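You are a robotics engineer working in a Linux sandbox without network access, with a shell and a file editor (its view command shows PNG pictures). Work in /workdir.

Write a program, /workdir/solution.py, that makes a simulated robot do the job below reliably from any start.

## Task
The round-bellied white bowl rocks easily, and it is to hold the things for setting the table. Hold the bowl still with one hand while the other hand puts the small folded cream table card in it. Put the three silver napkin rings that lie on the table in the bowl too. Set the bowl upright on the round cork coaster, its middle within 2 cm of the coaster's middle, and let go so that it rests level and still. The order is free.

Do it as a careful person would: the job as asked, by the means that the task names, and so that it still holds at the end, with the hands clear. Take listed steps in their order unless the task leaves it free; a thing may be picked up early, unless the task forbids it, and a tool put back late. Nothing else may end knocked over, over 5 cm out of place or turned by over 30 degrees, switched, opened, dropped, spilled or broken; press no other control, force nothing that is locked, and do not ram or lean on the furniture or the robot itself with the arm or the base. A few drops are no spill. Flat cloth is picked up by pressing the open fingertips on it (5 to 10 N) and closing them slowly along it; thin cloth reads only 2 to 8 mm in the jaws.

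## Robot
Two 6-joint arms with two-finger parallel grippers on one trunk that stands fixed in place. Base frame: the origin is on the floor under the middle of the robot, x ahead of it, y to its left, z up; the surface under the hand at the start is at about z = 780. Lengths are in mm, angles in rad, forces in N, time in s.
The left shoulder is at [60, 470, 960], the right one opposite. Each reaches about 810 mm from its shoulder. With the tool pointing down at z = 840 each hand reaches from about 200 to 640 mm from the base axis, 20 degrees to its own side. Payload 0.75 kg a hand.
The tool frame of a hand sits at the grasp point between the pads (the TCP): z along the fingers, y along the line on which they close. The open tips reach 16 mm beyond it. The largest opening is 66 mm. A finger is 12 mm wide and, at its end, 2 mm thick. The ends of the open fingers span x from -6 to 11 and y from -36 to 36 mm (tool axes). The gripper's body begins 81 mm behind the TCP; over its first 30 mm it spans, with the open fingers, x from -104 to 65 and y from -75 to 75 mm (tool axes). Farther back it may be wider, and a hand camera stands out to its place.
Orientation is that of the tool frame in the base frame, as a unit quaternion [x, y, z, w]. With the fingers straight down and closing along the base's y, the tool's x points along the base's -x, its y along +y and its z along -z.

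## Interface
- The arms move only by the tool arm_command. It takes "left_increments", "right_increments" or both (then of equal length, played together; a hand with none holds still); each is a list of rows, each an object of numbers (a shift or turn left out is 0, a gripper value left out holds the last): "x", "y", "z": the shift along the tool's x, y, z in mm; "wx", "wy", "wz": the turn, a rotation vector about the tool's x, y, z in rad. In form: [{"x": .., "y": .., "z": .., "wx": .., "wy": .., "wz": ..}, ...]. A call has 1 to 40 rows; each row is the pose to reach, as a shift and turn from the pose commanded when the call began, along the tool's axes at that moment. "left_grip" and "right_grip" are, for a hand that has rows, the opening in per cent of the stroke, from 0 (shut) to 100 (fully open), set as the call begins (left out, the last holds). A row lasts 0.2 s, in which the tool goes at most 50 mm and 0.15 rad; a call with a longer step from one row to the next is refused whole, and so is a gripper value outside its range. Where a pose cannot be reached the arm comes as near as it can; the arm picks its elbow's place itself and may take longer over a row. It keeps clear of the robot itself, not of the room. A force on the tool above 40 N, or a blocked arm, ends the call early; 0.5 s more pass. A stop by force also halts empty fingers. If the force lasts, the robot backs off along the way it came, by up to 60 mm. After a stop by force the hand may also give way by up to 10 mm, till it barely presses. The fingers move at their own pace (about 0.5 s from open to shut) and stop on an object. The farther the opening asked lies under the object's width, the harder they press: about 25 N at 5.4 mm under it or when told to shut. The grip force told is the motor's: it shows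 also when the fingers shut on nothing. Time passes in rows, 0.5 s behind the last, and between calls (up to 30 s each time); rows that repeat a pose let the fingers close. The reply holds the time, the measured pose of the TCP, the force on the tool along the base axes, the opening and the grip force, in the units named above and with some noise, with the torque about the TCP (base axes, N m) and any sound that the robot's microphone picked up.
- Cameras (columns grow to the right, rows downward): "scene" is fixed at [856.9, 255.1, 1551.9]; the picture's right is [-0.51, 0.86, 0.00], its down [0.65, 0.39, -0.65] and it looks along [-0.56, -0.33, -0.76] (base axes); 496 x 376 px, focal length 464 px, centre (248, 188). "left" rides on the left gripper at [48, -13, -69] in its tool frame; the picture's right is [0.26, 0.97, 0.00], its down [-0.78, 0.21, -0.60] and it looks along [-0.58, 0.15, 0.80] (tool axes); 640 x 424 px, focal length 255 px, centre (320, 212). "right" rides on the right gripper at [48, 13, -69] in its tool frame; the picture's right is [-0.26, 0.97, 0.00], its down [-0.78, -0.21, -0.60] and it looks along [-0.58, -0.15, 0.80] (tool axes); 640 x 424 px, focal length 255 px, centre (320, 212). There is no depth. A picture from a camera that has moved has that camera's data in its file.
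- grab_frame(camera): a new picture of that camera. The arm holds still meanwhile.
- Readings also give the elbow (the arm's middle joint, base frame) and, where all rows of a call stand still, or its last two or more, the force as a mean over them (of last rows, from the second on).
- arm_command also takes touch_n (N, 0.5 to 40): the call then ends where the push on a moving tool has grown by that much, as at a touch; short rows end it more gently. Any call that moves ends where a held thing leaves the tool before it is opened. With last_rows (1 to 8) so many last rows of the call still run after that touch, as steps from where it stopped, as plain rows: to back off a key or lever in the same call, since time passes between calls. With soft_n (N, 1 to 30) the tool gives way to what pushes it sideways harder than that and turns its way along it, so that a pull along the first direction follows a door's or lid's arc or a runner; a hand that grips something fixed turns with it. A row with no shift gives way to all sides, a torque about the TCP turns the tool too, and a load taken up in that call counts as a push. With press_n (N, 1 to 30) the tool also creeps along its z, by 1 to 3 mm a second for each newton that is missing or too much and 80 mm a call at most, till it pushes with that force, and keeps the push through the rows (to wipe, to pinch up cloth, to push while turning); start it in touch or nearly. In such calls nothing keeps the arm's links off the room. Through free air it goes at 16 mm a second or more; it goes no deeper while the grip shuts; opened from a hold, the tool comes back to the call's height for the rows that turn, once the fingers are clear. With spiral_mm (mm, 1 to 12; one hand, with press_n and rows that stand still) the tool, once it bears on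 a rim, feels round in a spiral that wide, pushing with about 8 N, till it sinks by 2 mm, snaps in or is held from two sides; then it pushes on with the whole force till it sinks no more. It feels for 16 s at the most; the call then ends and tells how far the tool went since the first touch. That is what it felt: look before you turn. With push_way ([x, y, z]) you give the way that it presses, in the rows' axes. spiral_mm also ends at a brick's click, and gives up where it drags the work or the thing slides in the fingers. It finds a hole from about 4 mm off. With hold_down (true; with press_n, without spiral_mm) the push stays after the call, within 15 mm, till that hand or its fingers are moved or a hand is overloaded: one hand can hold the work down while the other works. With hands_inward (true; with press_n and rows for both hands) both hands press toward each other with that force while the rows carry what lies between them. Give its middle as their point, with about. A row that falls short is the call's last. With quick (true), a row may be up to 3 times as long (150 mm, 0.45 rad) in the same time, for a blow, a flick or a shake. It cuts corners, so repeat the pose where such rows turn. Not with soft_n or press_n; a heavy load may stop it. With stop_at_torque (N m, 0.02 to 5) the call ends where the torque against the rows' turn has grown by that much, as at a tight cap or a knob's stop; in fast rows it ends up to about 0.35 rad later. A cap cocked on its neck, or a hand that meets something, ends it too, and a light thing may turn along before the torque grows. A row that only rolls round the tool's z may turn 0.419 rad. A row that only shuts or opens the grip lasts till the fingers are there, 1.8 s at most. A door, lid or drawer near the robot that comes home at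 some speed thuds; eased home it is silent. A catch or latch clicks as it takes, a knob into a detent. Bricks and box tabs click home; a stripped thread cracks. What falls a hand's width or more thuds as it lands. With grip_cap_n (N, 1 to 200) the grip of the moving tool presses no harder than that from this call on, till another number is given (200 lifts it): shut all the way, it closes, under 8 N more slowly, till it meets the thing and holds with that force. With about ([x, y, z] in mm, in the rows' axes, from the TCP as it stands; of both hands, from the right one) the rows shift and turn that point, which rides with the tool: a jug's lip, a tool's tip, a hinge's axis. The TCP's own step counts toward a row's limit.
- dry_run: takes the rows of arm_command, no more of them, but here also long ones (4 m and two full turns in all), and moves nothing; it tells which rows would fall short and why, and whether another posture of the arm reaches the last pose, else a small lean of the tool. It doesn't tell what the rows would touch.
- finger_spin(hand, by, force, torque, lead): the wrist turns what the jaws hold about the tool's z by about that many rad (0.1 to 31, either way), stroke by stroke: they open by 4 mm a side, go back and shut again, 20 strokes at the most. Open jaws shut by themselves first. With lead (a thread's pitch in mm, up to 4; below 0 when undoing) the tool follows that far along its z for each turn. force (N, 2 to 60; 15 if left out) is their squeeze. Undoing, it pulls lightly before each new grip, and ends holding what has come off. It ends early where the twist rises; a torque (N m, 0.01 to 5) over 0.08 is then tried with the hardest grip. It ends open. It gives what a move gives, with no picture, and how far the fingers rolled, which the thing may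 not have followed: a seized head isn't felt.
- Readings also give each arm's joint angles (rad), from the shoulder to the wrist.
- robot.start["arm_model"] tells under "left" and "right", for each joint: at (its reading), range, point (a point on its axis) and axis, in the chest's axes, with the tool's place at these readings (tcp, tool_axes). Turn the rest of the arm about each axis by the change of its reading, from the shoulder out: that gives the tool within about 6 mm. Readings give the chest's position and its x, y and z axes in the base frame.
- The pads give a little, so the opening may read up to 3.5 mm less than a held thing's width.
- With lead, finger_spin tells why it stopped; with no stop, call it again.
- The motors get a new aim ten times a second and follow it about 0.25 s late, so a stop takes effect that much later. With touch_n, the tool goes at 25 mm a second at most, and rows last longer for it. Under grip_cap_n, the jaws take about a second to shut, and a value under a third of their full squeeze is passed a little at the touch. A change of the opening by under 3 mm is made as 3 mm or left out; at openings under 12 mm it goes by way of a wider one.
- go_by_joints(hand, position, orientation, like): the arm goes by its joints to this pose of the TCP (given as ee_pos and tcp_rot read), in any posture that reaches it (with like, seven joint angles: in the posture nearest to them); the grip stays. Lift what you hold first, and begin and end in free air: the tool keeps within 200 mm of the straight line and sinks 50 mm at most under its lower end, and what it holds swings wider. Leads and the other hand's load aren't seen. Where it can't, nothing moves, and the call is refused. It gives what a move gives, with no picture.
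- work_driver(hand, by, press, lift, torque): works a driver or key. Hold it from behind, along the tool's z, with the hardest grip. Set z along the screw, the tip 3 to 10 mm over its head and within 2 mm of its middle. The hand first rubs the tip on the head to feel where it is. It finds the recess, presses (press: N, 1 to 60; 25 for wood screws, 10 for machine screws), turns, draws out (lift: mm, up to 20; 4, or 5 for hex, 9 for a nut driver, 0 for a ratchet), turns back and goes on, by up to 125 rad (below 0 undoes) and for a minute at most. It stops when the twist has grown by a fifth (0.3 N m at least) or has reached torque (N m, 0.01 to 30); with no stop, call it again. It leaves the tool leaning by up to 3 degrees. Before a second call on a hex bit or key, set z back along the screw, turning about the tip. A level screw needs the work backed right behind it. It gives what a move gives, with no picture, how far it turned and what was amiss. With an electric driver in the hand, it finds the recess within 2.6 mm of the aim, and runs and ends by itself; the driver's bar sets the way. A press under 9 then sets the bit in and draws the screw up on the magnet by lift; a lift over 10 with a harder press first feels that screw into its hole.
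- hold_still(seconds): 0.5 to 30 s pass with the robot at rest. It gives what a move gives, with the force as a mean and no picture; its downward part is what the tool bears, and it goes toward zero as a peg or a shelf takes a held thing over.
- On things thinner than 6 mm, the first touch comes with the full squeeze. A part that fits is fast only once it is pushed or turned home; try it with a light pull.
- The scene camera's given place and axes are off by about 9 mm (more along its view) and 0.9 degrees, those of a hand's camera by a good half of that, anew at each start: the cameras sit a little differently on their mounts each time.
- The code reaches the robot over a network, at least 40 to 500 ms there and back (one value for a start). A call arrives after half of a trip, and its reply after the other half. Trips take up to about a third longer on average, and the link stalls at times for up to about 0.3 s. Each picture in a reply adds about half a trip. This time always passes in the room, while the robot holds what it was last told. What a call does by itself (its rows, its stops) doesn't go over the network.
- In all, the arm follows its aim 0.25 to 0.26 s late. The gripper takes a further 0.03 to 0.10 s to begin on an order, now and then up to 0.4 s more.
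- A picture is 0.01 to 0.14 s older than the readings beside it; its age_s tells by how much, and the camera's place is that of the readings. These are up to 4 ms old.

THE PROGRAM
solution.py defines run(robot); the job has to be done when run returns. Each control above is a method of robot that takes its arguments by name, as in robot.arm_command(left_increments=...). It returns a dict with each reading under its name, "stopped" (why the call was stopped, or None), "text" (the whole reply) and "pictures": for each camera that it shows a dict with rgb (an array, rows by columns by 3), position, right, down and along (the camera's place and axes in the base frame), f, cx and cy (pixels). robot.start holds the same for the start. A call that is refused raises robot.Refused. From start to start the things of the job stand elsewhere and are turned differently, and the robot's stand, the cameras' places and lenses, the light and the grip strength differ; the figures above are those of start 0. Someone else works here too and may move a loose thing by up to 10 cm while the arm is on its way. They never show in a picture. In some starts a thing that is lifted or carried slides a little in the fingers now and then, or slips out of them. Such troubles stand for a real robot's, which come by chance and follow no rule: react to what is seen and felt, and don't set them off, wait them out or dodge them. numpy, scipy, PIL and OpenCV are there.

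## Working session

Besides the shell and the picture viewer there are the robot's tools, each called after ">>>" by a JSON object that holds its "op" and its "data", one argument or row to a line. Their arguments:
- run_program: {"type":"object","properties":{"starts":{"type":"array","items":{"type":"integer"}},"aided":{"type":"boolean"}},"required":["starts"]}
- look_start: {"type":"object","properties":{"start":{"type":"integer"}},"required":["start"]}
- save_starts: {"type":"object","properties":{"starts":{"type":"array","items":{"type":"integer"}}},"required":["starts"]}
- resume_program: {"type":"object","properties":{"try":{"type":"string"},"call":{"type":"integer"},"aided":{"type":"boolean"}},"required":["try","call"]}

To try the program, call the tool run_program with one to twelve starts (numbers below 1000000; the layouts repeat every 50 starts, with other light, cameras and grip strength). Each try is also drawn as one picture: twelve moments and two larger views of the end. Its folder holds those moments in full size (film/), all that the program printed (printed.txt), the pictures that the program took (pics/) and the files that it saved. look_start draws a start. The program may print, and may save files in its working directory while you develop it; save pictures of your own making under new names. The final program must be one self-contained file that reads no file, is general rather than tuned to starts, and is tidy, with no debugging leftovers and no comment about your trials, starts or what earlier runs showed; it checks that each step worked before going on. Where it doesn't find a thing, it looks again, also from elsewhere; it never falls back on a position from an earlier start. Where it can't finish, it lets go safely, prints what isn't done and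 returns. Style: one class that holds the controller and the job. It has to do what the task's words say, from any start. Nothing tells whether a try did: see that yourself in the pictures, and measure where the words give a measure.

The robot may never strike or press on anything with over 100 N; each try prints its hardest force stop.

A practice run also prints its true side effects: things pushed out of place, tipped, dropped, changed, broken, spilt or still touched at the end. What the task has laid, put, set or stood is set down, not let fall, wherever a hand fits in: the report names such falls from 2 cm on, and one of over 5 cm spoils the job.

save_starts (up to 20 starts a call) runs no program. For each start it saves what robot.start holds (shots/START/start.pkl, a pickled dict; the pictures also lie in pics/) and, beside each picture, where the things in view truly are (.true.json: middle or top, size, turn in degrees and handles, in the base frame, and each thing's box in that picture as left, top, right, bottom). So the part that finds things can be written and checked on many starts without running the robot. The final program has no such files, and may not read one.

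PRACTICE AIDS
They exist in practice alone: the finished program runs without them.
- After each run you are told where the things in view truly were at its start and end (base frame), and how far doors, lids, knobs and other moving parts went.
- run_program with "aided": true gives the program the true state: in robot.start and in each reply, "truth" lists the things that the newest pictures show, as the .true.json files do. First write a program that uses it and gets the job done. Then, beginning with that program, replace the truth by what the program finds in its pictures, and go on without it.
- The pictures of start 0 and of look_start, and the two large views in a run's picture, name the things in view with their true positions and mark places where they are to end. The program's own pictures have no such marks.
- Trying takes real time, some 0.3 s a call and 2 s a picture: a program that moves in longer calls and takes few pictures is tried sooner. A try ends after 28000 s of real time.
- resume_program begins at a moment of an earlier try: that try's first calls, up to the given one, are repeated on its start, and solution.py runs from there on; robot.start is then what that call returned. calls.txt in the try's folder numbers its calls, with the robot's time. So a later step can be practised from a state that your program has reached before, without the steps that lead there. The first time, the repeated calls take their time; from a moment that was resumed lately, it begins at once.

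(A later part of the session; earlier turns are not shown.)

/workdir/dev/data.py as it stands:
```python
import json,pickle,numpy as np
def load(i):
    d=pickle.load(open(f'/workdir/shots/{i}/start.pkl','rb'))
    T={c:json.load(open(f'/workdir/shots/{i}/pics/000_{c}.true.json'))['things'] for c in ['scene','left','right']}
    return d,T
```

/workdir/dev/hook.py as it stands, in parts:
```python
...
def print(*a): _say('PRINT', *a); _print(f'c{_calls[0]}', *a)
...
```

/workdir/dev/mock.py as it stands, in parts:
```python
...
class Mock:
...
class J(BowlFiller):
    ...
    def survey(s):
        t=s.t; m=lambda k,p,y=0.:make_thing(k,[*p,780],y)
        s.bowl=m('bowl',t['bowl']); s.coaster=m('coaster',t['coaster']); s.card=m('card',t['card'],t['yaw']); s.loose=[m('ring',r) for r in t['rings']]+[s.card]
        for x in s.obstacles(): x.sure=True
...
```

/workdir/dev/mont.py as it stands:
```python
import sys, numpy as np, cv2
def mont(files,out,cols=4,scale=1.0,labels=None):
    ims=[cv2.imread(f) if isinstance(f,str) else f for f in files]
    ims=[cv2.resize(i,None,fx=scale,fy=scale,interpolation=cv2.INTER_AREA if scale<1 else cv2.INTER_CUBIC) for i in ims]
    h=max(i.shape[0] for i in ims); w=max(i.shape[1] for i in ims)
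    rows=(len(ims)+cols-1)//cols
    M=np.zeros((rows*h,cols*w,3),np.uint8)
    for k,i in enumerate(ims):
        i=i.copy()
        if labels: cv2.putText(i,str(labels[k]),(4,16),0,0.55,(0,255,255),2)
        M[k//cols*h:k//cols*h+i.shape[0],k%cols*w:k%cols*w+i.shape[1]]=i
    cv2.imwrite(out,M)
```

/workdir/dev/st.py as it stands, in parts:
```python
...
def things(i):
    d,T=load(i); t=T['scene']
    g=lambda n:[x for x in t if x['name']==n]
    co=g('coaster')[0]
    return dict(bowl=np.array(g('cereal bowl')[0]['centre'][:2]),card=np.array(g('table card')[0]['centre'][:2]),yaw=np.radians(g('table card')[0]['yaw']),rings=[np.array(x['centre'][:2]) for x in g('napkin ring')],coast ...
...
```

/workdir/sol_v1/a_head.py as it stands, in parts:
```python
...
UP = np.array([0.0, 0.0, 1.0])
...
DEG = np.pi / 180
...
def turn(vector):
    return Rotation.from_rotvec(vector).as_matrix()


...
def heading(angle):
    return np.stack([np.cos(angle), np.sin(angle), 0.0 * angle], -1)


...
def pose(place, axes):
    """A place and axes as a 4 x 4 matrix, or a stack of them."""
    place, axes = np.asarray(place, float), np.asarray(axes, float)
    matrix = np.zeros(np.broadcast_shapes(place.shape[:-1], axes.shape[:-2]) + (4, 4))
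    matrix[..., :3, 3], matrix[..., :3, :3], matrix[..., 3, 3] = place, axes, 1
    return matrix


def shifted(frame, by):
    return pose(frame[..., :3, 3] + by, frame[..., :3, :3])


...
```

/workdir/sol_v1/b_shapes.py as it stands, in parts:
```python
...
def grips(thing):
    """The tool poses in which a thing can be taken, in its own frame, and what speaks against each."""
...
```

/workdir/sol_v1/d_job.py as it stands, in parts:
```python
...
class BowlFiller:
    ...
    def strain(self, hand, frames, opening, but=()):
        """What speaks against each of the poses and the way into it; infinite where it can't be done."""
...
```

```bash
cd /workdir; head -c 29000 sol/d_job.py
```

```text
# ---------------------------------------------------------------- the robot and the job

class BowlFiller:
    """Runs both arms and does the job. A step that doesn't work out raises RuntimeError."""

    def __init__(self, robot):
        self.robot, self.reading = robot, robot.start
        self.left, self.right = self.hands = [
            SimpleNamespace(name=name, shoulder=shoulder, aim=self.read(name), lean=np.zeros(3), rise=0.0,
                            mount=(np.zeros(3), np.eye(3)), load=None, grasp=None)
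            for name, shoulder in SHOULDER.items()]
        self.bowl = self.coaster = self.card = self.station = None
        self.loose = []  # rings and card that are not in the bowl yet
        self.rings_in = 0

    # ------------------------------------------------------------ moving

    def read(self, name):
        return pose(self.reading[name + "_ee_pos"], Rotation.from_quat(self.reading[name + "_tcp_rot"]).as_matrix())

    def opening(self, hand):
        return self.reading[hand.name + "_opening"]

    def where(self, hand):
        """The hand's pose: its reading, put right by the lean and height that its camera has shown."""
        read = self.read(hand.name)
        return pose(read[:3, 3] + hand.rise * UP, turn(hand.lean) @ read[:3, :3])

    def roll(self, hand, frames):
        """How far tool poses are turned from the arm's own plane."""
        return wrap(lean_and_yaw(frames[..., :3, :3])[1] - bearing(frames[..., :3, 3] - hand.shoulder))

    def stretch(self, hand, frames):
        return np.linalg.norm(backed(frames, WRIST)[..., :3, 3] - hand.shoulder, axis=-1)

    def way(self, hand, start, end, step=35.0, angle=0.1):
        """Poses from start to end that don't wind up the wrist."""
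        ends = np.array([start, end])
        leans = lean_and_yaw(ends[:, :3, :3])[0]
        yaws = bearing(ends[:, :3, 3] - hand.shoulder) + self.roll(hand, ends)
        swing = np.hypot(np.linalg.norm(leans[1] - leans[0]), yaws[1] - yaws[0])
        count = int(max(np.linalg.norm(end[:3, 3] - start[:3, 3]) / step, swing / angle)) + 1
        places, leans, yaws = (np.linspace(a, b, count + 1)[1:] for a, b in (ends[:, :3, 3], leans, yaws))
        return pose(places, turn(leans) @ pointing_down(yaws))

    def command(self, hand, frames, grip=None, **options):
        """Send a hand through poses, given as its readings are, and check that all went well."""
        if grip is not None:
            options[hand.name + "_grip"] = grip
        for first in range(0, len(frames), 40):
            part = frames[first:first + 40]
            options[hand.name + "_increments"] = [
                dict(zip(("x", "y", "z", "wx", "wy", "wz"), map(float, (*step[:3, 3], *turn_of(step[:3, :3])))))
                for step in np.linalg.inv(hand.aim) @ part]
            self.reading = self.robot.arm_command(**options)
            hand.aim = part[-1]
            if self.reading["stopped"] or "out of reach" in self.reading["text"]:
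                hand.aim = self.read(hand.name)
                raise RuntimeError(f"the {hand.name} hand stopped: {self.reading['stopped'] or 'out of reach'}")
        for each in self.hands:
            if each.load is not None and not self.holds(each):
                raise RuntimeError(f"the {each.load.kind} is not in the {each.name} hand")

    def move(self, hand, goal, step=35.0, corrections=0, grip=None):
        """Go straight to a pose. Each correction adds what the soft arm trails its command by."""
        goal = pose(goal[:3, 3] - hand.rise * UP, turn(-hand.lean) @ goal[:3, :3])
        for attempt in range(max(corrections, 1)):
            aim, read = goal, self.read(hand.name)
            if attempt and np.linalg.norm(read[:3, 3] - goal[:3, 3]) < 2.5:
                break
            if corrections:
                trail = np.clip(hand.aim[:3, 3] - read[:3, 3], -25, 25)
                aim = pose(goal[:3, 3] + trail, hand.aim[:3, :3] @ read[:3, :3].T @ goal[:3, :3])
            gently = hand.load is not None
            frames = self.way(hand, hand.aim, aim, min(step, 25) if gently else step, 0.08 if gently else 0.11)
            self.command(hand, np.concatenate([frames, frames[-1:]]), grip)

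    def set_grip(self, hand, grip, force=200):
        self.command(hand, np.array([hand.aim] * 5), grip, grip_cap_n=force)

    def holds(self, hand):
        low, high = HANDLING[hand.load.kind].holding
        return low < self.opening(hand) < high

    # ------------------------------------------------------------ planning

    def obstacles(self, but=()):
        return [thing for thing in (self.bowl, self.coaster, *self.loose) if not any(thing is other for other in but)]

    def room(self, hand, frames, opening, but=()):
        """The clearance of a hand and its load in each of the poses."""
        shape = hand_points(opening)
        room = carried(frames, shape[shape[:, 2] < -20])[..., 2].min(-1) - TABLE
        if hand.load is not None:
            shape = np.vstack([shape, carried(np.linalg.inv(hand.grasp), body(hand.load))])
        points = carried(frames, shape)
        x, y, z = np.moveaxis(points, -1, 0)
        back = max([DECOR_EDGE] + [thing.place[0] + 45 for thing in self.loose])
        gaps = [np.maximum(x - PLATFORM_EDGE, z - PLATFORM_TOP), np.maximum(back - x, z - DECOR_TOP)]
        gaps += [gap(thing, points) for thing in self.obstacles([*but, hand.load])]
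        return np.minimum(room, np.min(gaps, 0).min(-1))

    def strain(self, hand, frames, opening, but=()):
        """What speaks against each of the poses and the way into it; infinite where it can't be done."""
        stretch, roll = self.stretch(hand, frames), abs(self.roll(hand, frames))
        strain, able = np.full(len(frames), np.inf), (stretch < FULL_REACH) & (roll < ROLL_LIMIT)
        if able.any():
            room = np.min([self.room(hand, backed(frames[able], by), opening, but) for by in (0, 35, 75)], 0)
            strain[able] = np.where(room > 2, 2.0 * np.maximum(25 - room, 0), np.inf)
        return strain + 0.6 * np.maximum(stretch - EASY_REACH, 0) + 0.08 * roll / DEG

    def within_reach(self, hand, target, anchor, axes):
        """The pose that puts anchor (tool frame) on target, leaning no more than the reach demands."""
        outward = bearing(target - hand.shoulder)
        for angle in np.arange(0, 50, 2) * DEG:
            leant = leaning(outward, -angle) @ axes
            frame = pose(target - leant @ anchor, leant)
            if self.stretch(hand, frame) < EASY_REACH + 5:
                break
        return frame

    def at_height(self, hand, frame, height):
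        """A pose lifted to a height, and drawn in as far as the reach demands."""
        frame = shifted(frame, (height - frame[2, 3]) * UP)
        inward = -heading(bearing(frame[:3, 3] - hand.shoulder))
        return shifted(frame, max(self.stretch(hand, frame) - FULL_REACH + 8, 0) * inward)

    def travel(self, hand, goal, grip=None):
        """Go up, across at the lowest clear height, and down to a pose."""
        start = self.where(hand)
        needed = 10 if hand.load is not None else 25
        lowest = min(start[2, 3], goal[2, 3])
        for height in np.arange(lowest, 1060, 15):
            high = [self.at_height(hand, frame, max(height, frame[2, 3])) for frame in (start, goal)]
            frames = shifted(self.way(hand, *high, 15.0), -SAG * UP)
            if self.room(hand, frames, self.opening(hand) if grip is None else 66).min() > needed:
                break
        if high[0][2, 3] > start[2, 3] + 3:
            self.move(hand, high[0])
        self.move(hand, high[1], grip=grip)
        if high[1][2, 3] > goal[2, 3] + 3:
            self.move(hand, goal)

    def park(self, hand):
        place = np.array([290, 0.9 * hand.shoulder[1], 1000])
        if np.linalg.norm(self.where(hand)[:3, 3] - place) > 40:
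            self.travel(hand, pose(place, pointing_down(bearing(place - hand.shoulder))))

    def make_way_for(self, hand):
        for other in self.hands:
            if other is not hand and other.load is None:
                self.park(other)

    # ------------------------------------------------------------ looking

    def picture(self, camera):
        return self.robot.grab_frame(camera=camera)["pictures"][camera]

    def calibrate(self, hand):
        """Find how the camera really sits on the hand from where it sees the fingertips."""
        view, tool = make_view(self.picture(hand.name)), self.read(hand.name)
        outline = [part @ tool[:3, :3].T for part in finger_outline(self.opening(hand))]
        places = patch(tool[:3, 3], 14, 1, np.arange(-16, 17, 2))
        best = places[rate(view, outline, finger_edge, places).argmax()]
        fit = refine(view, outline, finger_edge, best, best, [6, 6, 6, 0.008, 0.008, 0.008])
        if fit.quality < 0.7:
            return False
        shift = tool[:3, 3] + fit.turn.T @ (view.place - fit.place) - view.place
        hand.mount = view.axes.T @ shift, view.axes.T @ fit.turn.T @ view.axes
        return True

    def hand_view(self, hand):
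        """A picture from a hand, with its fingers blanked out."""
        view, tool = make_view(self.picture(hand.name)), self.where(hand)
        view.place, view.axes = view.place + view.axes @ hand.mount[0] + hand.rise * UP, view.axes @ hand.mount[1]
        self.tilt_view(view, tool[:3, 3], hand.lean)
        for side in (-1, 1):
            mask(view, carried(tool, finger_points(self.opening(hand), side)))
        view.table = table_colour(view)
        return view

    @staticmethod
    def tilt_view(view, pivot, lean):
        view.place, view.axes = pivot + turn(lean) @ (view.place - pivot), turn(lean) @ view.axes

    def adopt(self, hand, view, thing, fit):
        """Take over a fit. Things stand level on the table, so any tilt or height in it is the hand's."""
        lean, tcp = np.cross(fit.axes[:, 2], UP), self.where(hand)[:3, 3]
        place = tcp + turn(lean) @ (fit.place - tcp)
        rise = thing.place[2] - place[2]
        self.tilt_view(view, tcp, lean)
        view.place = view.place + rise * UP
        hand.lean, hand.rise = hand.lean + lean, hand.rise + rise
        thing.place, thing.axes = place + rise * UP, turn(bearing(fit.axes[:, 0]) * UP)

    def spot(self, view, thing, reach, spin, least, guess=None):
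        """A convincing fit of a thing near its place, not on top of another thing, or None."""
        others = [other for other in self.obstacles([thing, self.coaster, self.left.load]) if other.sure]

        def allowed(places):
            free = [gap(other, places) > 10 for other in others if thing.kind != "coaster"]
            return np.all(free + [(places[:, :2] > TABLE_CORNERS[0]).all(1), (places[:, :2] < TABLE_CORNERS[1]).all(1)], 0)

        fit = seek(view, guess or thing, reach, spin, allowed)
        return fit if fit and fit.quality > CONVINCING[thing.kind] and fit.seen > least else None

    def check(self, hand, thing, reach):
        """Look whether a thing is where it should be, and note its exact place."""
        view = self.hand_view(hand)
        if hand.load is not None:
            parts = card_corners(hand.load.lying)[LEAVES] if hand.load is self.card else [body(hand.load)]
            for part in parts:
                mask(view, carried(self.where(hand) @ np.linalg.inv(hand.grasp), part), 4)
        spin = 10 * DEG * (thing.kind == "card" or thing.lying)
        fit = self.spot(view, thing, reach, spin, 0.18 if thing is self.bowl else 0.4)
        if fit is None:
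            thing.sure = False
            raise RuntimeError(f"the {thing.kind} is not where it was")
        self.adopt(hand, view, thing, fit)

    def scene_places(self, kind, count):
        """Where the scene camera shows things of a kind, the likeliest first, with their scores."""
        view = self.scene
        (x0, y0), (x1, y1) = TABLE_CORNERS
        step = 2.5 if kind == "ring" else 4
        places = grid(np.arange(x0, x1, step), np.arange(y0, y1, step), [TABLE])
        if kind in ("ring", "card"):
            places = places[apart(places, self.bowl.place) > BOWL_RADIUS + 15]
        if kind == "card":
            places = places[paper_near(view, places)]
            outlines = [card_outline(view, np.array([380, 80, TABLE]), card_corners(False) @ turn(yaw * UP).T, 5)
                        for yaw in np.arange(0, 180, 10) * DEG]
            scores = np.max([rate(view, outline, card_edge, places) for outline in outlines], 0)
        else:
            outline, edge = {"bowl": (circle(BOWL_RADIUS, BOWL_HEIGHT - 2, 48), bowl_edge),
                             "coaster": (circle(COASTER_RADIUS, COASTER_HEIGHT, 36), coaster_edge),
                             "ring": (circle(RING_RADIUS - 1.5, RING_HEIGHT, 20), far_ring_edge)}[kind]
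            scores = rate(view, outline, edge, places)
        return [(places[i], scores[i]) for i in peaks(places, scores, count, 36 if kind == "ring" else 70)]

    def scene_view(self, picture=None):
        if picture is None:
            for hand in self.hands:
                self.park(hand)
            picture = self.picture("scene")
        self.scene = make_view(picture)
        self.scene.table = table_colour(self.scene)

    def hand_for(self, place):
        return min(self.hands, key=lambda hand: apart(place, hand.shoulder))

    def look_round(self, thing, place, twist=0.0):
        """Search for a thing from above a place; other things in view are noted too."""
        hand = {"bowl": self.right, "coaster": self.right, "card": self.left}.get(thing.kind, self.hand_for(place))
        if apart(place, hand.shoulder) > 720 or hand.load is not None:
            hand = self.hand_for(place)
        self.make_way_for(hand)
        axes = pointing_down(bearing(place - hand.shoulder) + twist)
        self.travel(hand, self.within_reach(hand, place + 25 * UP, [-40, 0, 185], axes), grip=100)
        view = self.hand_view(hand)
        fit = self.spot(view, thing, 135, np.pi / 2 * (thing.kind == "card"), 0.5, moved(thing, place))
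        if fit is None:
            return False
        self.adopt(hand, view, thing, fit)
        thing.sure = True
        for other in self.obstacles():
            if not other.sure and apart(other.place, place) < 200:
                fit = self.spot(view, other, 45, np.pi / 2 * (other.kind == "card"), 0.85)
                if fit is not None:
                    self.adopt(hand, view, other, fit)
                    other.sure = True
        return True

    def find(self, thing):
        """Look for a thing at its last place, then where the scene camera suggests, then all over."""
        last = thing.place
        if self.look_round(thing, last) or self.look_round(thing, last, 70 * DEG):
            return True
        self.scene_view()
        known = [other for other in self.obstacles([thing]) if other.sure]
        hints = [place for place, _ in self.scene_places(thing.kind, 5)
                 if all(apart(place, other.place) > 50 for other in known)]
        sweep = grid([320, 500], np.arange(-420, 421, 168), [TABLE])
        sweep = sweep[np.argsort(apart(sweep, last))]
        return any(self.look_round(thing, place) for place in [*hints[:3], *sweep])

    def survey(self):
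        """Find everything roughly in the scene camera's first picture."""
        self.scene_view(self.robot.start["pictures"]["scene"])
        self.bowl = make_thing("bowl", self.scene_places("bowl", 1)[0][0])
        self.coaster = make_thing("coaster", self.scene_places("coaster", 1)[0][0])
        self.card = make_thing("card", self.scene_places("card", 1)[0][0])
        self.loose = [make_thing("ring", place) for place, _ in self.scene_places("ring", 3)] + [self.card]

    # ------------------------------------------------------------ handling

    def best_grip(self, thing):
        """The hand, the pose in the thing's frame and the strain of the easiest way to take a thing."""
        frames, costs = grips(thing)
        if thing is self.bowl and self.rings_in:
            costs[abs(bearing(frames[:, :3, 3])) > 5 * DEG] = np.inf
        hands = {"bowl": [self.right], "card": [self.left]}.get(thing.kind, self.hands)
        opening = HANDLING[thing.kind].wide * 0.66
        options = [(hand, costs + self.strain(hand, frame_of(thing) @ frames, opening, [thing])) for hand in hands]
        hand, costs = min(options, key=lambda option: option[1].min())
        return hand, frames[costs.argmin()], costs.min()

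    def take(self, thing):
        """Close in on a thing, looking on the way, and grip it."""
        hand, grasp, strain = self.best_grip(thing)
        if not np.isfinite(strain):
            raise RuntimeError(f"no hand can get at the {thing.kind}")
        self.make_way_for(hand)
        self.travel(hand, backed(frame_of(thing) @ grasp, 115), grip=HANDLING[thing.kind].wide)
        self.move(hand, backed(frame_of(thing) @ grasp, 80))
        self.check(hand, thing, 35)
        self.move(hand, backed(frame_of(thing) @ grasp, 35), 15, 1)
        self.check(hand, thing, 15)
        self.move(hand, frame_of(thing) @ grasp, 10, 2)
        self.set_grip(hand, 0, 3 if thing.kind == "card" else 200)
        grasp = np.linalg.inv(frame_of(thing)) @ self.where(hand)
        if thing.kind != "bowl":
            grasp = shifted(grasp, -grasp[:3, 1] * (grasp[:3, 1] @ (grasp[:3, 3] - 25 * UP)))
        hand.load, hand.grasp = thing, grasp
        if not self.holds(hand):
            hand.load, thing.sure = None, False
            raise RuntimeError(f"the {hand.name} hand missed the {thing.kind}")
        return hand

    def lift(self, hand):
        self.move(hand, shifted(self.where(hand), HANDLING[hand.load.kind].lift * UP), 12)

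    def let_go(self, hand, retreat):
        thing, hand.load = hand.load, None
        self.set_grip(hand, HANDLING[thing.kind].loose)
        self.move(hand, shifted(self.where(hand), retreat), 15)

    def set_down(self, hand, frame):
        """Carry the load low to a frame on the table and rest it there, still holding."""
        thing, goal = hand.load, frame @ hand.grasp
        self.travel(hand, shifted(goal, HANDLING[thing.kind].lift * UP))
        self.move(hand, shifted(goal, 15 * UP), 10)
        self.move(hand, shifted(goal, -2 * UP), 6, 2)
        thing.place, thing.axes = frame[:3, 3], frame[:3, :3]

    def withdraw(self, hand):
        self.let_go(hand, -95 * self.where(hand)[:3, 2])

    # ------------------------------------------------------------ the job

    def in_the_way(self, thing, station):
        """Whether a thing hinders the bowl on its way to a station, or the hands at work there."""
        track = np.linspace(self.bowl.place, station, 12)
        if gap(thing, track).min() < BOWL_RADIUS + (22 if thing.kind == "ring" else 28):
            return True
        return thing.kind == "card" and (thing.place[1] < station[1] + 100 or apart(thing.place, station) < 135)

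    def choose_station(self):
        """Where the bowl is filled: in easy reach of both hands, with the least to clear away."""
        places = [place for place in [self.bowl.place, *grid(range(320, 401, 10), range(-90, 31, 10), [TABLE])]
                  if 530 < apart(place, self.left.shoulder) < 605 and 305 < place[0] < 405 and place[1] < 31]

        def effort(place):
            clearing = sum((2 if thing.kind == "card" else 1) * self.in_the_way(thing, place) for thing in self.loose)
            return (clearing + 10 * (apart(place, self.coaster.place) < 100) + (place is not self.bowl.place)
                    + apart(place, [340, -25, TABLE]) / 200)

        return min(places, key=effort)

    def put_aside(self, hand):
        """Set a ring or the card down on the nearest free place in easy reach."""
        thing, here = hand.load, self.where(hand)[:3, 3]
        places = grid(range(290, 521, 15), range(-260, 341, 15), [TABLE])
        places = places[(apart(places, hand.shoulder) < 560) & (apart(places, hand.shoulder) > 270)]
        yaws = bearing(places - hand.shoulder) - lean_and_yaw(hand.grasp[:3, :3])[1]
        frames = pose(places, turn(np.outer(yaws, UP)))
        costs = self.strain(hand, frames @ hand.grasp, 66) + 0.15 * apart(places, here)
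        for i in np.argsort(costs)[:np.isfinite(costs).sum()]:
            trial = moved(thing, places[i], frames[i, :3, :3])
            near = [gap(other, carried(frames[i], body(thing))).min() for other in self.obstacles([thing])]
            if min(near) > 35 and not self.in_the_way(trial, self.station):
                self.set_down(hand, frames[i])
                return self.withdraw(hand)
        raise RuntimeError(f"there is no free place for the {thing.kind}")

    def clear_away(self, thing):
        hand = self.take(thing)
        self.lift(hand)
        self.put_aside(hand)

    def bring_bowl(self):
        hand = self.take(self.bowl)
        self.lift(hand)
        side = bearing(self.station - self.left.shoulder)
        self.set_down(hand, pose(self.station, turn((side - bearing(hand.grasp[:3, 3])) * UP)))
        self.withdraw(hand)

    def put_ring(self, ring):
        """Take a ring and lower it into its slot in the bowl."""
        if not self.rings_in:
            self.bowl.axes = turn(bearing(self.bowl.place - self.left.shoulder) * UP)
        hand = self.take(ring)
        self.lift(hand)
        if np.linalg.norm(lean_and_yaw(hand.grasp[:3, :3])[0]) > 19 * DEG:
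            return self.put_aside(hand)
        side, radius, height = RING_SLOTS[self.rings_in]
        side += bearing(self.bowl.axes[:, 0])
        facing = side + np.pi * (abs(wrap(side - bearing(self.bowl.place - hand.shoulder))) > np.pi / 2)
        shape = carried(np.linalg.inv(hand.grasp), body(ring))

        def over_slot(above):
            slot = self.bowl.place + radius * heading(side)
            axes = self.within_reach(hand, slot + 100 * UP, shape.mean(0), pointing_down(facing))[:3, :3]
            ring_points = shape @ axes.T
            return pose(slot + above * UP - [*ring_points.mean(0)[:2], ring_points[:, 2].min()], axes)

        self.travel(hand, over_slot(BOWL_HEIGHT + 45))
        self.move(hand, over_slot(BOWL_HEIGHT + 28), 12)
        self.check(hand, self.bowl, 35)
        self.move(hand, over_slot(BOWL_HEIGHT - 4), 10, 1)
        self.check(hand, self.bowl, 15)
        self.move(hand, over_slot(height), 7, 2 if not self.rings_in else 1)
        self.loose = [thing for thing in self.loose if thing is not ring]
        self.rings_in += 1
        self.let_go(hand, 115 * UP - 0.4 * radius * heading(side))

    def put_card(self):
        """The right hand holds the bowl while the left one lays the card in, rolled onto its side."""
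        if self.right.load is None:
            self.take(self.bowl)
        hand = self.take(self.card)
        self.lift(hand)
        side = bearing(self.bowl.axes[:, 0])
        along, across = heading(side), heading(side + np.pi / 2)
        axes = leaning(side + np.pi / 2, 50 * DEG) @ pointing_down(side) @ turn([0, -20 * DEG, 0])
        middle = carried(np.linalg.inv(hand.grasp), [CARD_HEIGHT / 2 * UP])[0]

        def on_the_way(before, height):
            return pose(self.bowl.place - before * along - 12 * across + height * UP - axes @ middle, axes)

        self.travel(hand, on_the_way(140, 165))
        self.move(hand, on_the_way(95, 145), 15)
        for before, height, reach in CARD_WAY:
            if reach:
                self.check(hand, self.bowl, reach)
            self.move(hand, on_the_way(before, height), 10, 1)
        self.loose = [thing for thing in self.loose if thing is not self.card]
        self.let_go(hand, -110 * axes[:, 2])
        self.park(hand)

    def set_on_coaster(self):
        """Carry the bowl to the coaster, stopping beside it for a look, and let go."""
        hand = self.right if self.right.load is not None else self.take(self.bowl)
        self.lift(hand)
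        held = bearing(hand.grasp[:3, 3])
        sides = np.arange(-180, 0, 5) * DEG
        frames = pose(self.coaster.place + COASTER_HEIGHT * UP, turn(np.outer(sides - held, UP)))
        beside = shifted(frames, HANDLING["bowl"].lift * UP - 105 * heading(sides))
        costs = sum(self.strain(hand, each @ hand.grasp, 30, [self.coaster]) for each in (frames, beside))
        best = np.argmin(costs + 0.15 * abs(wrap(sides - held - bearing(self.bowl.axes[:, 0]))) / DEG)
        axes = frames[best, :3, :3]
        self.travel(hand, beside[best] @ hand.grasp)
        self.check(hand, self.coaster, 35)
        self.set_down(hand, pose(self.coaster.place + COASTER_HEIGHT * UP, axes))
        self.withdraw(hand)
        self.park(hand)

    def next_step(self):
        """Do what is due; False once nothing is left."""
        for thing in self.obstacles():
            if not thing.sure and not self.find(thing):
                raise RuntimeError(f"the {thing.kind} is nowhere to be seen")
        if not self.loose:
            if apart(self.bowl.place, self.coaster.place) < 12:
                return False
            self.set_on_coaster()
            return True
        if self.station is None:
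            self.station = self.choose_station()
        hindering = [thing for thing in self.loose if self.in_the_way(thing, self.station)]
        rings = [thing for thing in self.loose if thing.kind == "ring"]
        if apart(self.bowl.place, self.station) > 22:
            if hindering:
                self.clear_away(min(hindering, key=lambda thing: self.best_grip(thing)[2]))
            else:
                self.bring_bowl()
        elif rings:
            self.put_ring(min(rings, key=lambda ring: self.best_grip(ring)[2]))
        elif hindering:
            self.clear_away(self.card)
        else:
            self.put_card()
        return True

    def free_hands(self):
        """After a mishap: set down what is still held, open up and get clear."""
        for hand in self.hands:
            if hand.load is not None and not self.holds(hand):
                hand.load.place = (self.where(hand) @ np.linalg.inv(hand.grasp))[:3, 3] * FLAT + TABLE * UP
                hand.load.sure, hand.load = False, None
        for hand in self.hands:
            if hand.load is self.bowl:
                here = self.where(hand) @ np.linalg.inv(hand.grasp)
                self.set_down(hand, pose(here[:3, 3] * FLAT + TABLE * UP, turn(bearing(here[:3, 0]) * UP)))
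                self.withdraw(hand)
            elif hand.load is not None:
                self.put_aside(hand)
            elif self.where(hand)[2, 3] < 900:
                self.set_grip(hand, max(self.opening(hand) / 0.66 - 1, 55))
                self.move(hand, backed(self.where(hand), 95), 15)

    def run(self):
        for hand in self.hands:
            self.calibrate(hand)
        self.survey()
        mishaps = 0
        while mishaps < 8:
            try:
                if mishaps and self.troubled:
                    self.free_hands()
                self.troubled = False
                if not self.next_step():
                    return
            except (RuntimeError, self.robot.Refused) as trouble:
                print(trouble)
                mishaps += 1
                self.troubled = True


def run(robot):
    BowlFiller(robot).run()
```

```bash
cd /workdir; cat dev/hook.py; cat dev/tr.sh; cat dev/v.py; cat dev/mock.py; cat dev/l2.py; ls runs | tail -8
```

```text
# ==== dev hook
import pickle, time, traceback
np.set_printoptions(precision=0, suppress=True, linewidth=200)
LOG = []; TRACE = []; _job = []
def _say(*a): TRACE.append(f"{_job[0].reading.get('clock', 0):6.1f} c{_calls[0]:3d} " + " ".join(map(str, a)))
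_calls = [0]
class _Robot:
    def __init__(s, r): s.r = r; s.start = r.start; s.Refused = r.Refused
    def __getattr__(s, n):
        f = getattr(s.r, n)
        def g(**k):
            out = f(**k); _calls[0] += 1
            if n == 'grab_frame':
                j = _job[0]; c = k['camera']; p = out['pictures'][c]
                LOG.append(dict(cam=c, call=_calls[0], pic={**p, 'rgb': cv2.imencode('.png', np.asarray(p['rgb']))[1]}, truth=out.get('truth'), fits=[], r={a: b for a, b in j.reading.items() if a not in ('pictures', 'truth')}, hands={h.name: pickle.loads(pickle.dumps(h)) for h in j.hands}))
            elif n == 'arm_command':
                h = 'left' if 'left_increments' in k else 'right'
                ex = [l for l in out['text'].split('\n') if not l.startswith(('left_', 'right_', 'clock', 'chest')) and 'allow' not in l and 'so far' not in l]
                _say('      cmd', h[0], len(k[h + '_increments']), np.array(out[h + '_ee_pos']), 'o', out[h + '_opening'], 'F', np.array(out[h + '_contact_force']), *ex)
            return out
        return g
def _wrap(name):
    f = getattr(BowlFiller, name)
    def g(s, *a, **k):
        _say(name, *[getattr(x, 'name', None) or f"{x.kind}{x.place[:2]}" for x in a if isinstance(x, SimpleNamespace)])
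        return f(s, *a, **k)
    setattr(BowlFiller, name, g)
for _n in HOOKED: _wrap(_n)
_seek = seek
def seek(view, thing, reach, *a, **k):
    t = time.process_time(); f = _seek(view, thing, reach, *a, **k)
    if f is None: _say('    seek', thing.kind, reach, 'none'); return f
    ol = outline_of(view, moved(thing, f.place, f.axes))[0][0]
    if thing.kind in ('bowl', 'coaster'): ol = ol @ f.turn.T
    if LOG: LOG[-1]['fits'].append((thing.kind, f.quality, project(view, f.place + ol)[0] if len(ol) else np.zeros((0, 2))))
    _say('    seek', f'#{len(LOG) - 1}', thing.kind + 'L' * thing.lying, reach, f'q{f.quality:.2f} s{f.seen:.2f}', f.place, 'd', f.place - thing.place, 'tilt', np.cross(f.axes[:, 2], UP)[:2] / DEG, f'{time.process_time() - t:.1f}s')
    return f
_let_go = BowlFiller.let_go
def _lg(s, hand, *a):
    def st(tag):
        T = s.robot.grab_frame(camera='scene').get('truth')
        b = [t for t in T if t['name'] == 'cereal bowl'][0]; R = turn(-bearing(s.bowl.axes[:, 0]) * UP); c = np.array(b['centre']) * FLAT
        _say('  TRUE', tag, 'bowl', np.array(b['centre']), 'tilt', b['tilt'], *[f"{t['name'][-4:]}{R @ (np.array(t['centre']) - c)}t{t['tilt']}" for t in T if t['name'] in ('napkin ring', 'table card') and apart(np.array(t['centre']), c) < 85])
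    into = AIDED and (hand.load is s.bowl or apart(s.where(hand)[:3, 3], s.bowl.place) < 70)
    if into: st('before ' + hand.load.kind)
    _let_go(s, hand, *a)
    if into: st('after')
BowlFiller.let_go = _lg
_print = print
def print(*a): _say('PRINT', *a); _print(f'c{_calls[0]}', *a)
def run(robot):
    global AIDED; AIDED = bool(robot.start.get('truth'))
    j = BowlFiller(_Robot(robot)); _job.append(j)
    try: MAIN(j)
    except Exception: _print(traceback.format_exc()[-700:])
    finally:
        pickle.dump(LOG, open('log2.pkl', 'wb')); open('trace.txt', 'w').write('\n'.join(TRACE) + '\n')
#!/bin/bash
# tr.sh RUNGLOB : lines before each mishap
for d in /workdir/runs/$1; do echo "== $(basename $d)"; grep -v " cmd " $d/trace.txt | grep -B${2:-2} -A${3:-0} PRINT | cut -c1-140; done
# v.py RUN "[idx]" cols scale : pictures of a try with the fits drawn in
import sys,pickle,cv2,glob,numpy as np; sys.path.insert(0,'/workdir/dev')
from mont import mont
ims=[];lab=[]
for run in sorted(glob.glob(f'/workdir/runs/{sys.argv[1]}')):
  L=pickle.load(open(run+'/log2.pkl','rb')); n=len(L)
  for i in eval(sys.argv[2]):
    if i>=n: continue
    l=L[i]; im=cv2.imdecode(l['pic']['rgb'],1)[:,:,::-1].copy()
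    for k,q,uv in l['fits']:
        for u in np.clip(uv,-99,9999): cv2.circle(im,(int(u[0]),int(u[1])),1,(0,255,0) if q>.5 else (0,0,255),-1)
    ims.append(im); lab.append(f"{run.split('start')[-1]}#{i%n} "+' '.join(f'{k[:2]}{q:.2f}' for k,q,_ in l['fits']))
mont(ims,'/workdir/dev/m.png',int(sys.argv[3]) if len(sys.argv)>3 else 5,float(sys.argv[4]) if len(sys.argv)>4 else .5,lab)
import glob,sys,time; sys.path.insert(0,'/workdir/dev')
exec(''.join(open(f).read() for f in sorted(glob.glob('/workdir/sol/[a-d]_*.py'))))
from st import things
from data import load
np.set_printoptions(precision=0,suppress=True,linewidth=200)
class Mock:
    class Refused(Exception): pass
    def __init__(s):
        s.p={'left':pose([268,110,1090],pointing_down(0.)),'right':pose([268,-110,1100],pointing_down(0.))}; s.o={'left':66,'right':66}; s.start=s.rd(); s.calls=0; s.rows=0; s.minroom=(99,''); s.maxs=0
    def rd(s):
        r=dict(stopped=None,text='')
        for h,p in s.p.items(): r[h+'_ee_pos']=p[:3,3]; r[h+'_tcp_rot']=Rotation.from_matrix(p[:3,:3]).as_quat(); r[h+'_opening']=s.o[h]
        return r
    def arm_command(s,**k):
        h='left' if 'left_increments' in k else 'right'; p0=s.p[h]; s.calls+=1; j=s.job; H=getattr(j,h); F=[]
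        for r in k[h+'_increments']:
            p=p0@pose([r['x'],r['y'],r['z']],turn([r['wx'],r['wy'],r['wz']])); d=np.linalg.inv(s.p[h])@p
            assert np.linalg.norm(d[:3,3])<50 and np.linalg.norm(turn_of(d[:3,:3]))<.15; s.p[h]=p; s.rows+=1; F.append(p)
        F=np.array(F); s.maxs=max(s.maxs,j.stretch(H,F).max())
        if h+'_grip' in k: s.o[h]=k[h+'_grip']*.66 if k[h+'_grip'] else {'ring':44,'card':20,'bowl':10}[j.target.kind]
        but=[j.target]+[j.bowl]*(j.op in('put_ring','put_card'))+[j.coaster]*(j.op=='set_on_coaster')
        s.minroom=min(s.minroom,(round(j.room(H,F,s.o[h],but).min()),j.op))
        return s.rd()
class J(BowlFiller):
    target=None; op=''
    def calibrate(s,h): return True
    def survey(s):
        t=s.t; m=lambda k,p,y=0.:make_thing(k,[*p,780],y)
        s.bowl=m('bowl',t['bowl']); s.coaster=m('coaster',t['coaster']); s.card=m('card',t['card'],t['yaw']); s.loose=[m('ring',r) for r in t['rings']]+[s.card]
        for x in s.obstacles(): x.sure=True
    def check(s,*a,**k): pass
    def verify(s): return True
    def take(s,t):
        s.target=t; h,g,c=s.best_grip(t); s.ops.append(f'{t.kind[0]}{h.name[0].upper()}{c:.0f}'); return super().take(t)
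for n in('clear_away','bring_bowl','put_ring','put_card','set_on_coaster','put_aside'):
    def w(n=n):
        f=getattr(BowlFiller,n)
        def g(s,*a):
            s.op=n
            if n=='put_aside': s.ops[-1]+='>'
            return f(s,*a)
        setattr(J,n,g)
    w()
if __name__=='__main__':
  for i in eval(sys.argv[1]):
    r=Mock(); j=J(r); r.job=j; j.t=things(i); j.ops=[]; t0=time.time(); j.run()
    print(i,j.station[:2],' '.join(j.ops),'|',r.calls,r.minroom,round(r.maxs),f'{time.time()-t0:.0f}s')
exec(open('/workdir/dev/logs.py').read())
def load2(run):
    L=pickle.load(open(f'/workdir/runs/{run}/log2.pkl','rb'))
    for l in L: l['pic']['rgb']=cv2.imdecode(l['pic']['rgb'],1)
    return L
def view2(l,load=True):
    h=l['hands'][l['cam']]; p,R,o=tool(l); T=pose(p+h.rise*UP,turn(h.lean)@R); v=make_view(l['pic'])
    v.place,v.axes=v.place+v.axes@h.mount[0]+h.rise*UP,v.axes@h.mount[1]; v.place,v.axes=T[:3,3]+turn(h.lean)@(v.place-T[:3,3]),turn(h.lean)@v.axes
    for s in(-1,1): mask(v,carried(T,finger_points(o,s)))
    v.table=table_colour(v)
    if load and h.load is not None: mask(v,carried(T@np.linalg.inv(h.grasp),body(h.load)),4)
    return v,T,h
def tr(l,name): return [np.array(t['centre']) for t in l['truth'] if t['name']==name and 'centre' in t]
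015_start17
018_start0
018_start1
019_start0
020_start0
020_start1
020_start2
020_start3
```

```bash
cd /workdir; cat dev/st.py; cat > dev/t8.py <<'E'
import sys; sys.path.insert(0,'/workdir/dev')
from mock import *
for i in range(40):
    t=things(i); r=Mock(); j=J(r); r.job=j; j.t=t; j.survey(); j.loose=[]
    h=j.right; fr,c=grips(j.bowl); h.load=j.bowl; h.grasp=fr[18]
    sides=np.arange(-180,180,10)*DEG
    frames=pose(j.coaster.place+6*UP,turn(np.outer(sides,UP)))
    beside=shifted(frames,42*UP-105*heading(sides))
    a=j.strain(h,frames@h.grasp,30,[j.coaster]); b=j.strain(h,beside@h.grasp,30,[j.coaster])
    f=lambda v:''.join('.' if not np.isfinite(x) else str(min(9,int(x/5))) for x in v)
    if i%3==1 or i==38: print(i,np.array(t['coaster']),f(a),f(b))
E
python dev/t8.py
```

```text
import sys; sys.path.insert(0,'/workdir/dev')
from data import load
import numpy as np,cv2
from mont import mont
def things(i):
    d,T=load(i); t=T['scene']
    g=lambda n:[x for x in t if x['name']==n]
    co=g('coaster')[0]
    return dict(bowl=np.array(g('cereal bowl')[0]['centre'][:2]),card=np.array(g('table card')[0]['centre'][:2]),yaw=np.radians(g('table card')[0]['yaw']),rings=[np.array(x['centre'][:2]) for x in g('napkin ring')],coaster=np.array(co.get('top',co.get('centre'))[:2]))
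if __name__=='__main__':
    L=np.array([60,470]);R=np.array([60,-470]); out=[]
    G=np.stack(np.meshgrid(np.arange(315,500,5),np.arange(-250,150,5)),-1).reshape(-1,2)
    for i in range(40):
        t=things(i); u=np.array([np.cos(t['yaw']),np.sin(t['yaw'])]); d=t['card']-L
        ok=np.ones(len(G),bool)
        for r in t['rings']: ok&=np.linalg.norm(G-r,axis=1)>125
        q=G-t['card']; ok&=np.hypot(np.maximum(abs(q@u)-45,0),np.maximum(abs(q@[-u[1],u[0]])-23,0))>100
        c=np.maximum(np.linalg.norm(G-L,axis=1),np.linalg.norm(G-R,axis=1)-30)+1e4*~ok; s=G[c.argmin()]
        out.append(f"{i}: card d{np.linalg.norm(d):.0f} a{np.degrees(np.arccos(abs(d@u)/np.linalg.norm(d))):.0f} spot {s} L{np.linalg.norm(s-L):.0f} rings "+' '.join(f"{min(np.linalg.norm(r-L),np.linalg.norm(r-R)):.0f}" for r in t['rings']))
    for a,b in zip(out[:20],out[20:]): print(a.ljust(62),b)
    ims=[]
    for i in (0,5,9,17):
        d,T=load(i); p=d['pictures']['scene']; im=cv2.convertScaleAbs(p['rgb'][:,:,::-1],alpha=1.8); A=np.array([p['right'],p['down'],p['along']])
        for x,z,col in((185,890,(0,255,0)),(150,850,(0,0,255)),(185,850,(255,0,0))):
            P=(np.array([[-150,-560,z],[x,-560,z],[x,560,z]])-p['position'])@A.T; uv=P[:,:2]/P[:,2:]*p['f']+[p['cx'],p['cy']]
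            cv2.polylines(im,[uv.astype(np.int32)],False,col,1)
        ims.append(im); print(p['position'])
    mont(ims,'dev/m.png',2,1.3)
1 [ 530. -354.] 1111000038........................21 .........887430001111112............
4 [ 572. -281.] .................................... ..................9....9............
7 [ 456. -326.] 11111000000003489999982112........22 9873100000000000001111112........479
10 [ 502. -321.] 11111000005.............72........21 ......6000000000001111112...........
13 [ 440. -339.] 11111000000000025656521112........21 3211100000000000001111112........222
16 [ 456. -401.] 1111000000000358999998212........221 987300000000000001111112........2479
19 [ 438. -301.] 11111000000000014545411112.........2 2111110000000000001111112.........22
22 [ 292. -229.] ....8622111111111121222222232....... 211111110058.............96.........
25 [ 324. -342.] 554310000000000000111111122........6 11111100000048.........96.........21
28 [ 525. -283.] 1111100016.........................2 .......987654100001111112...........
31 [ 496. -304.] 11111000003............952........22 ......3000000000001111112...........
34 [ 465. -385.] 1111000000003669.....9612.........21 ...730000000000001111112.........8..
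37 [ 524. -342.] 1111000006........................21 .......886644100001111122...........
38 [ 268. -283.] .................................... 2111111115.........................2
```

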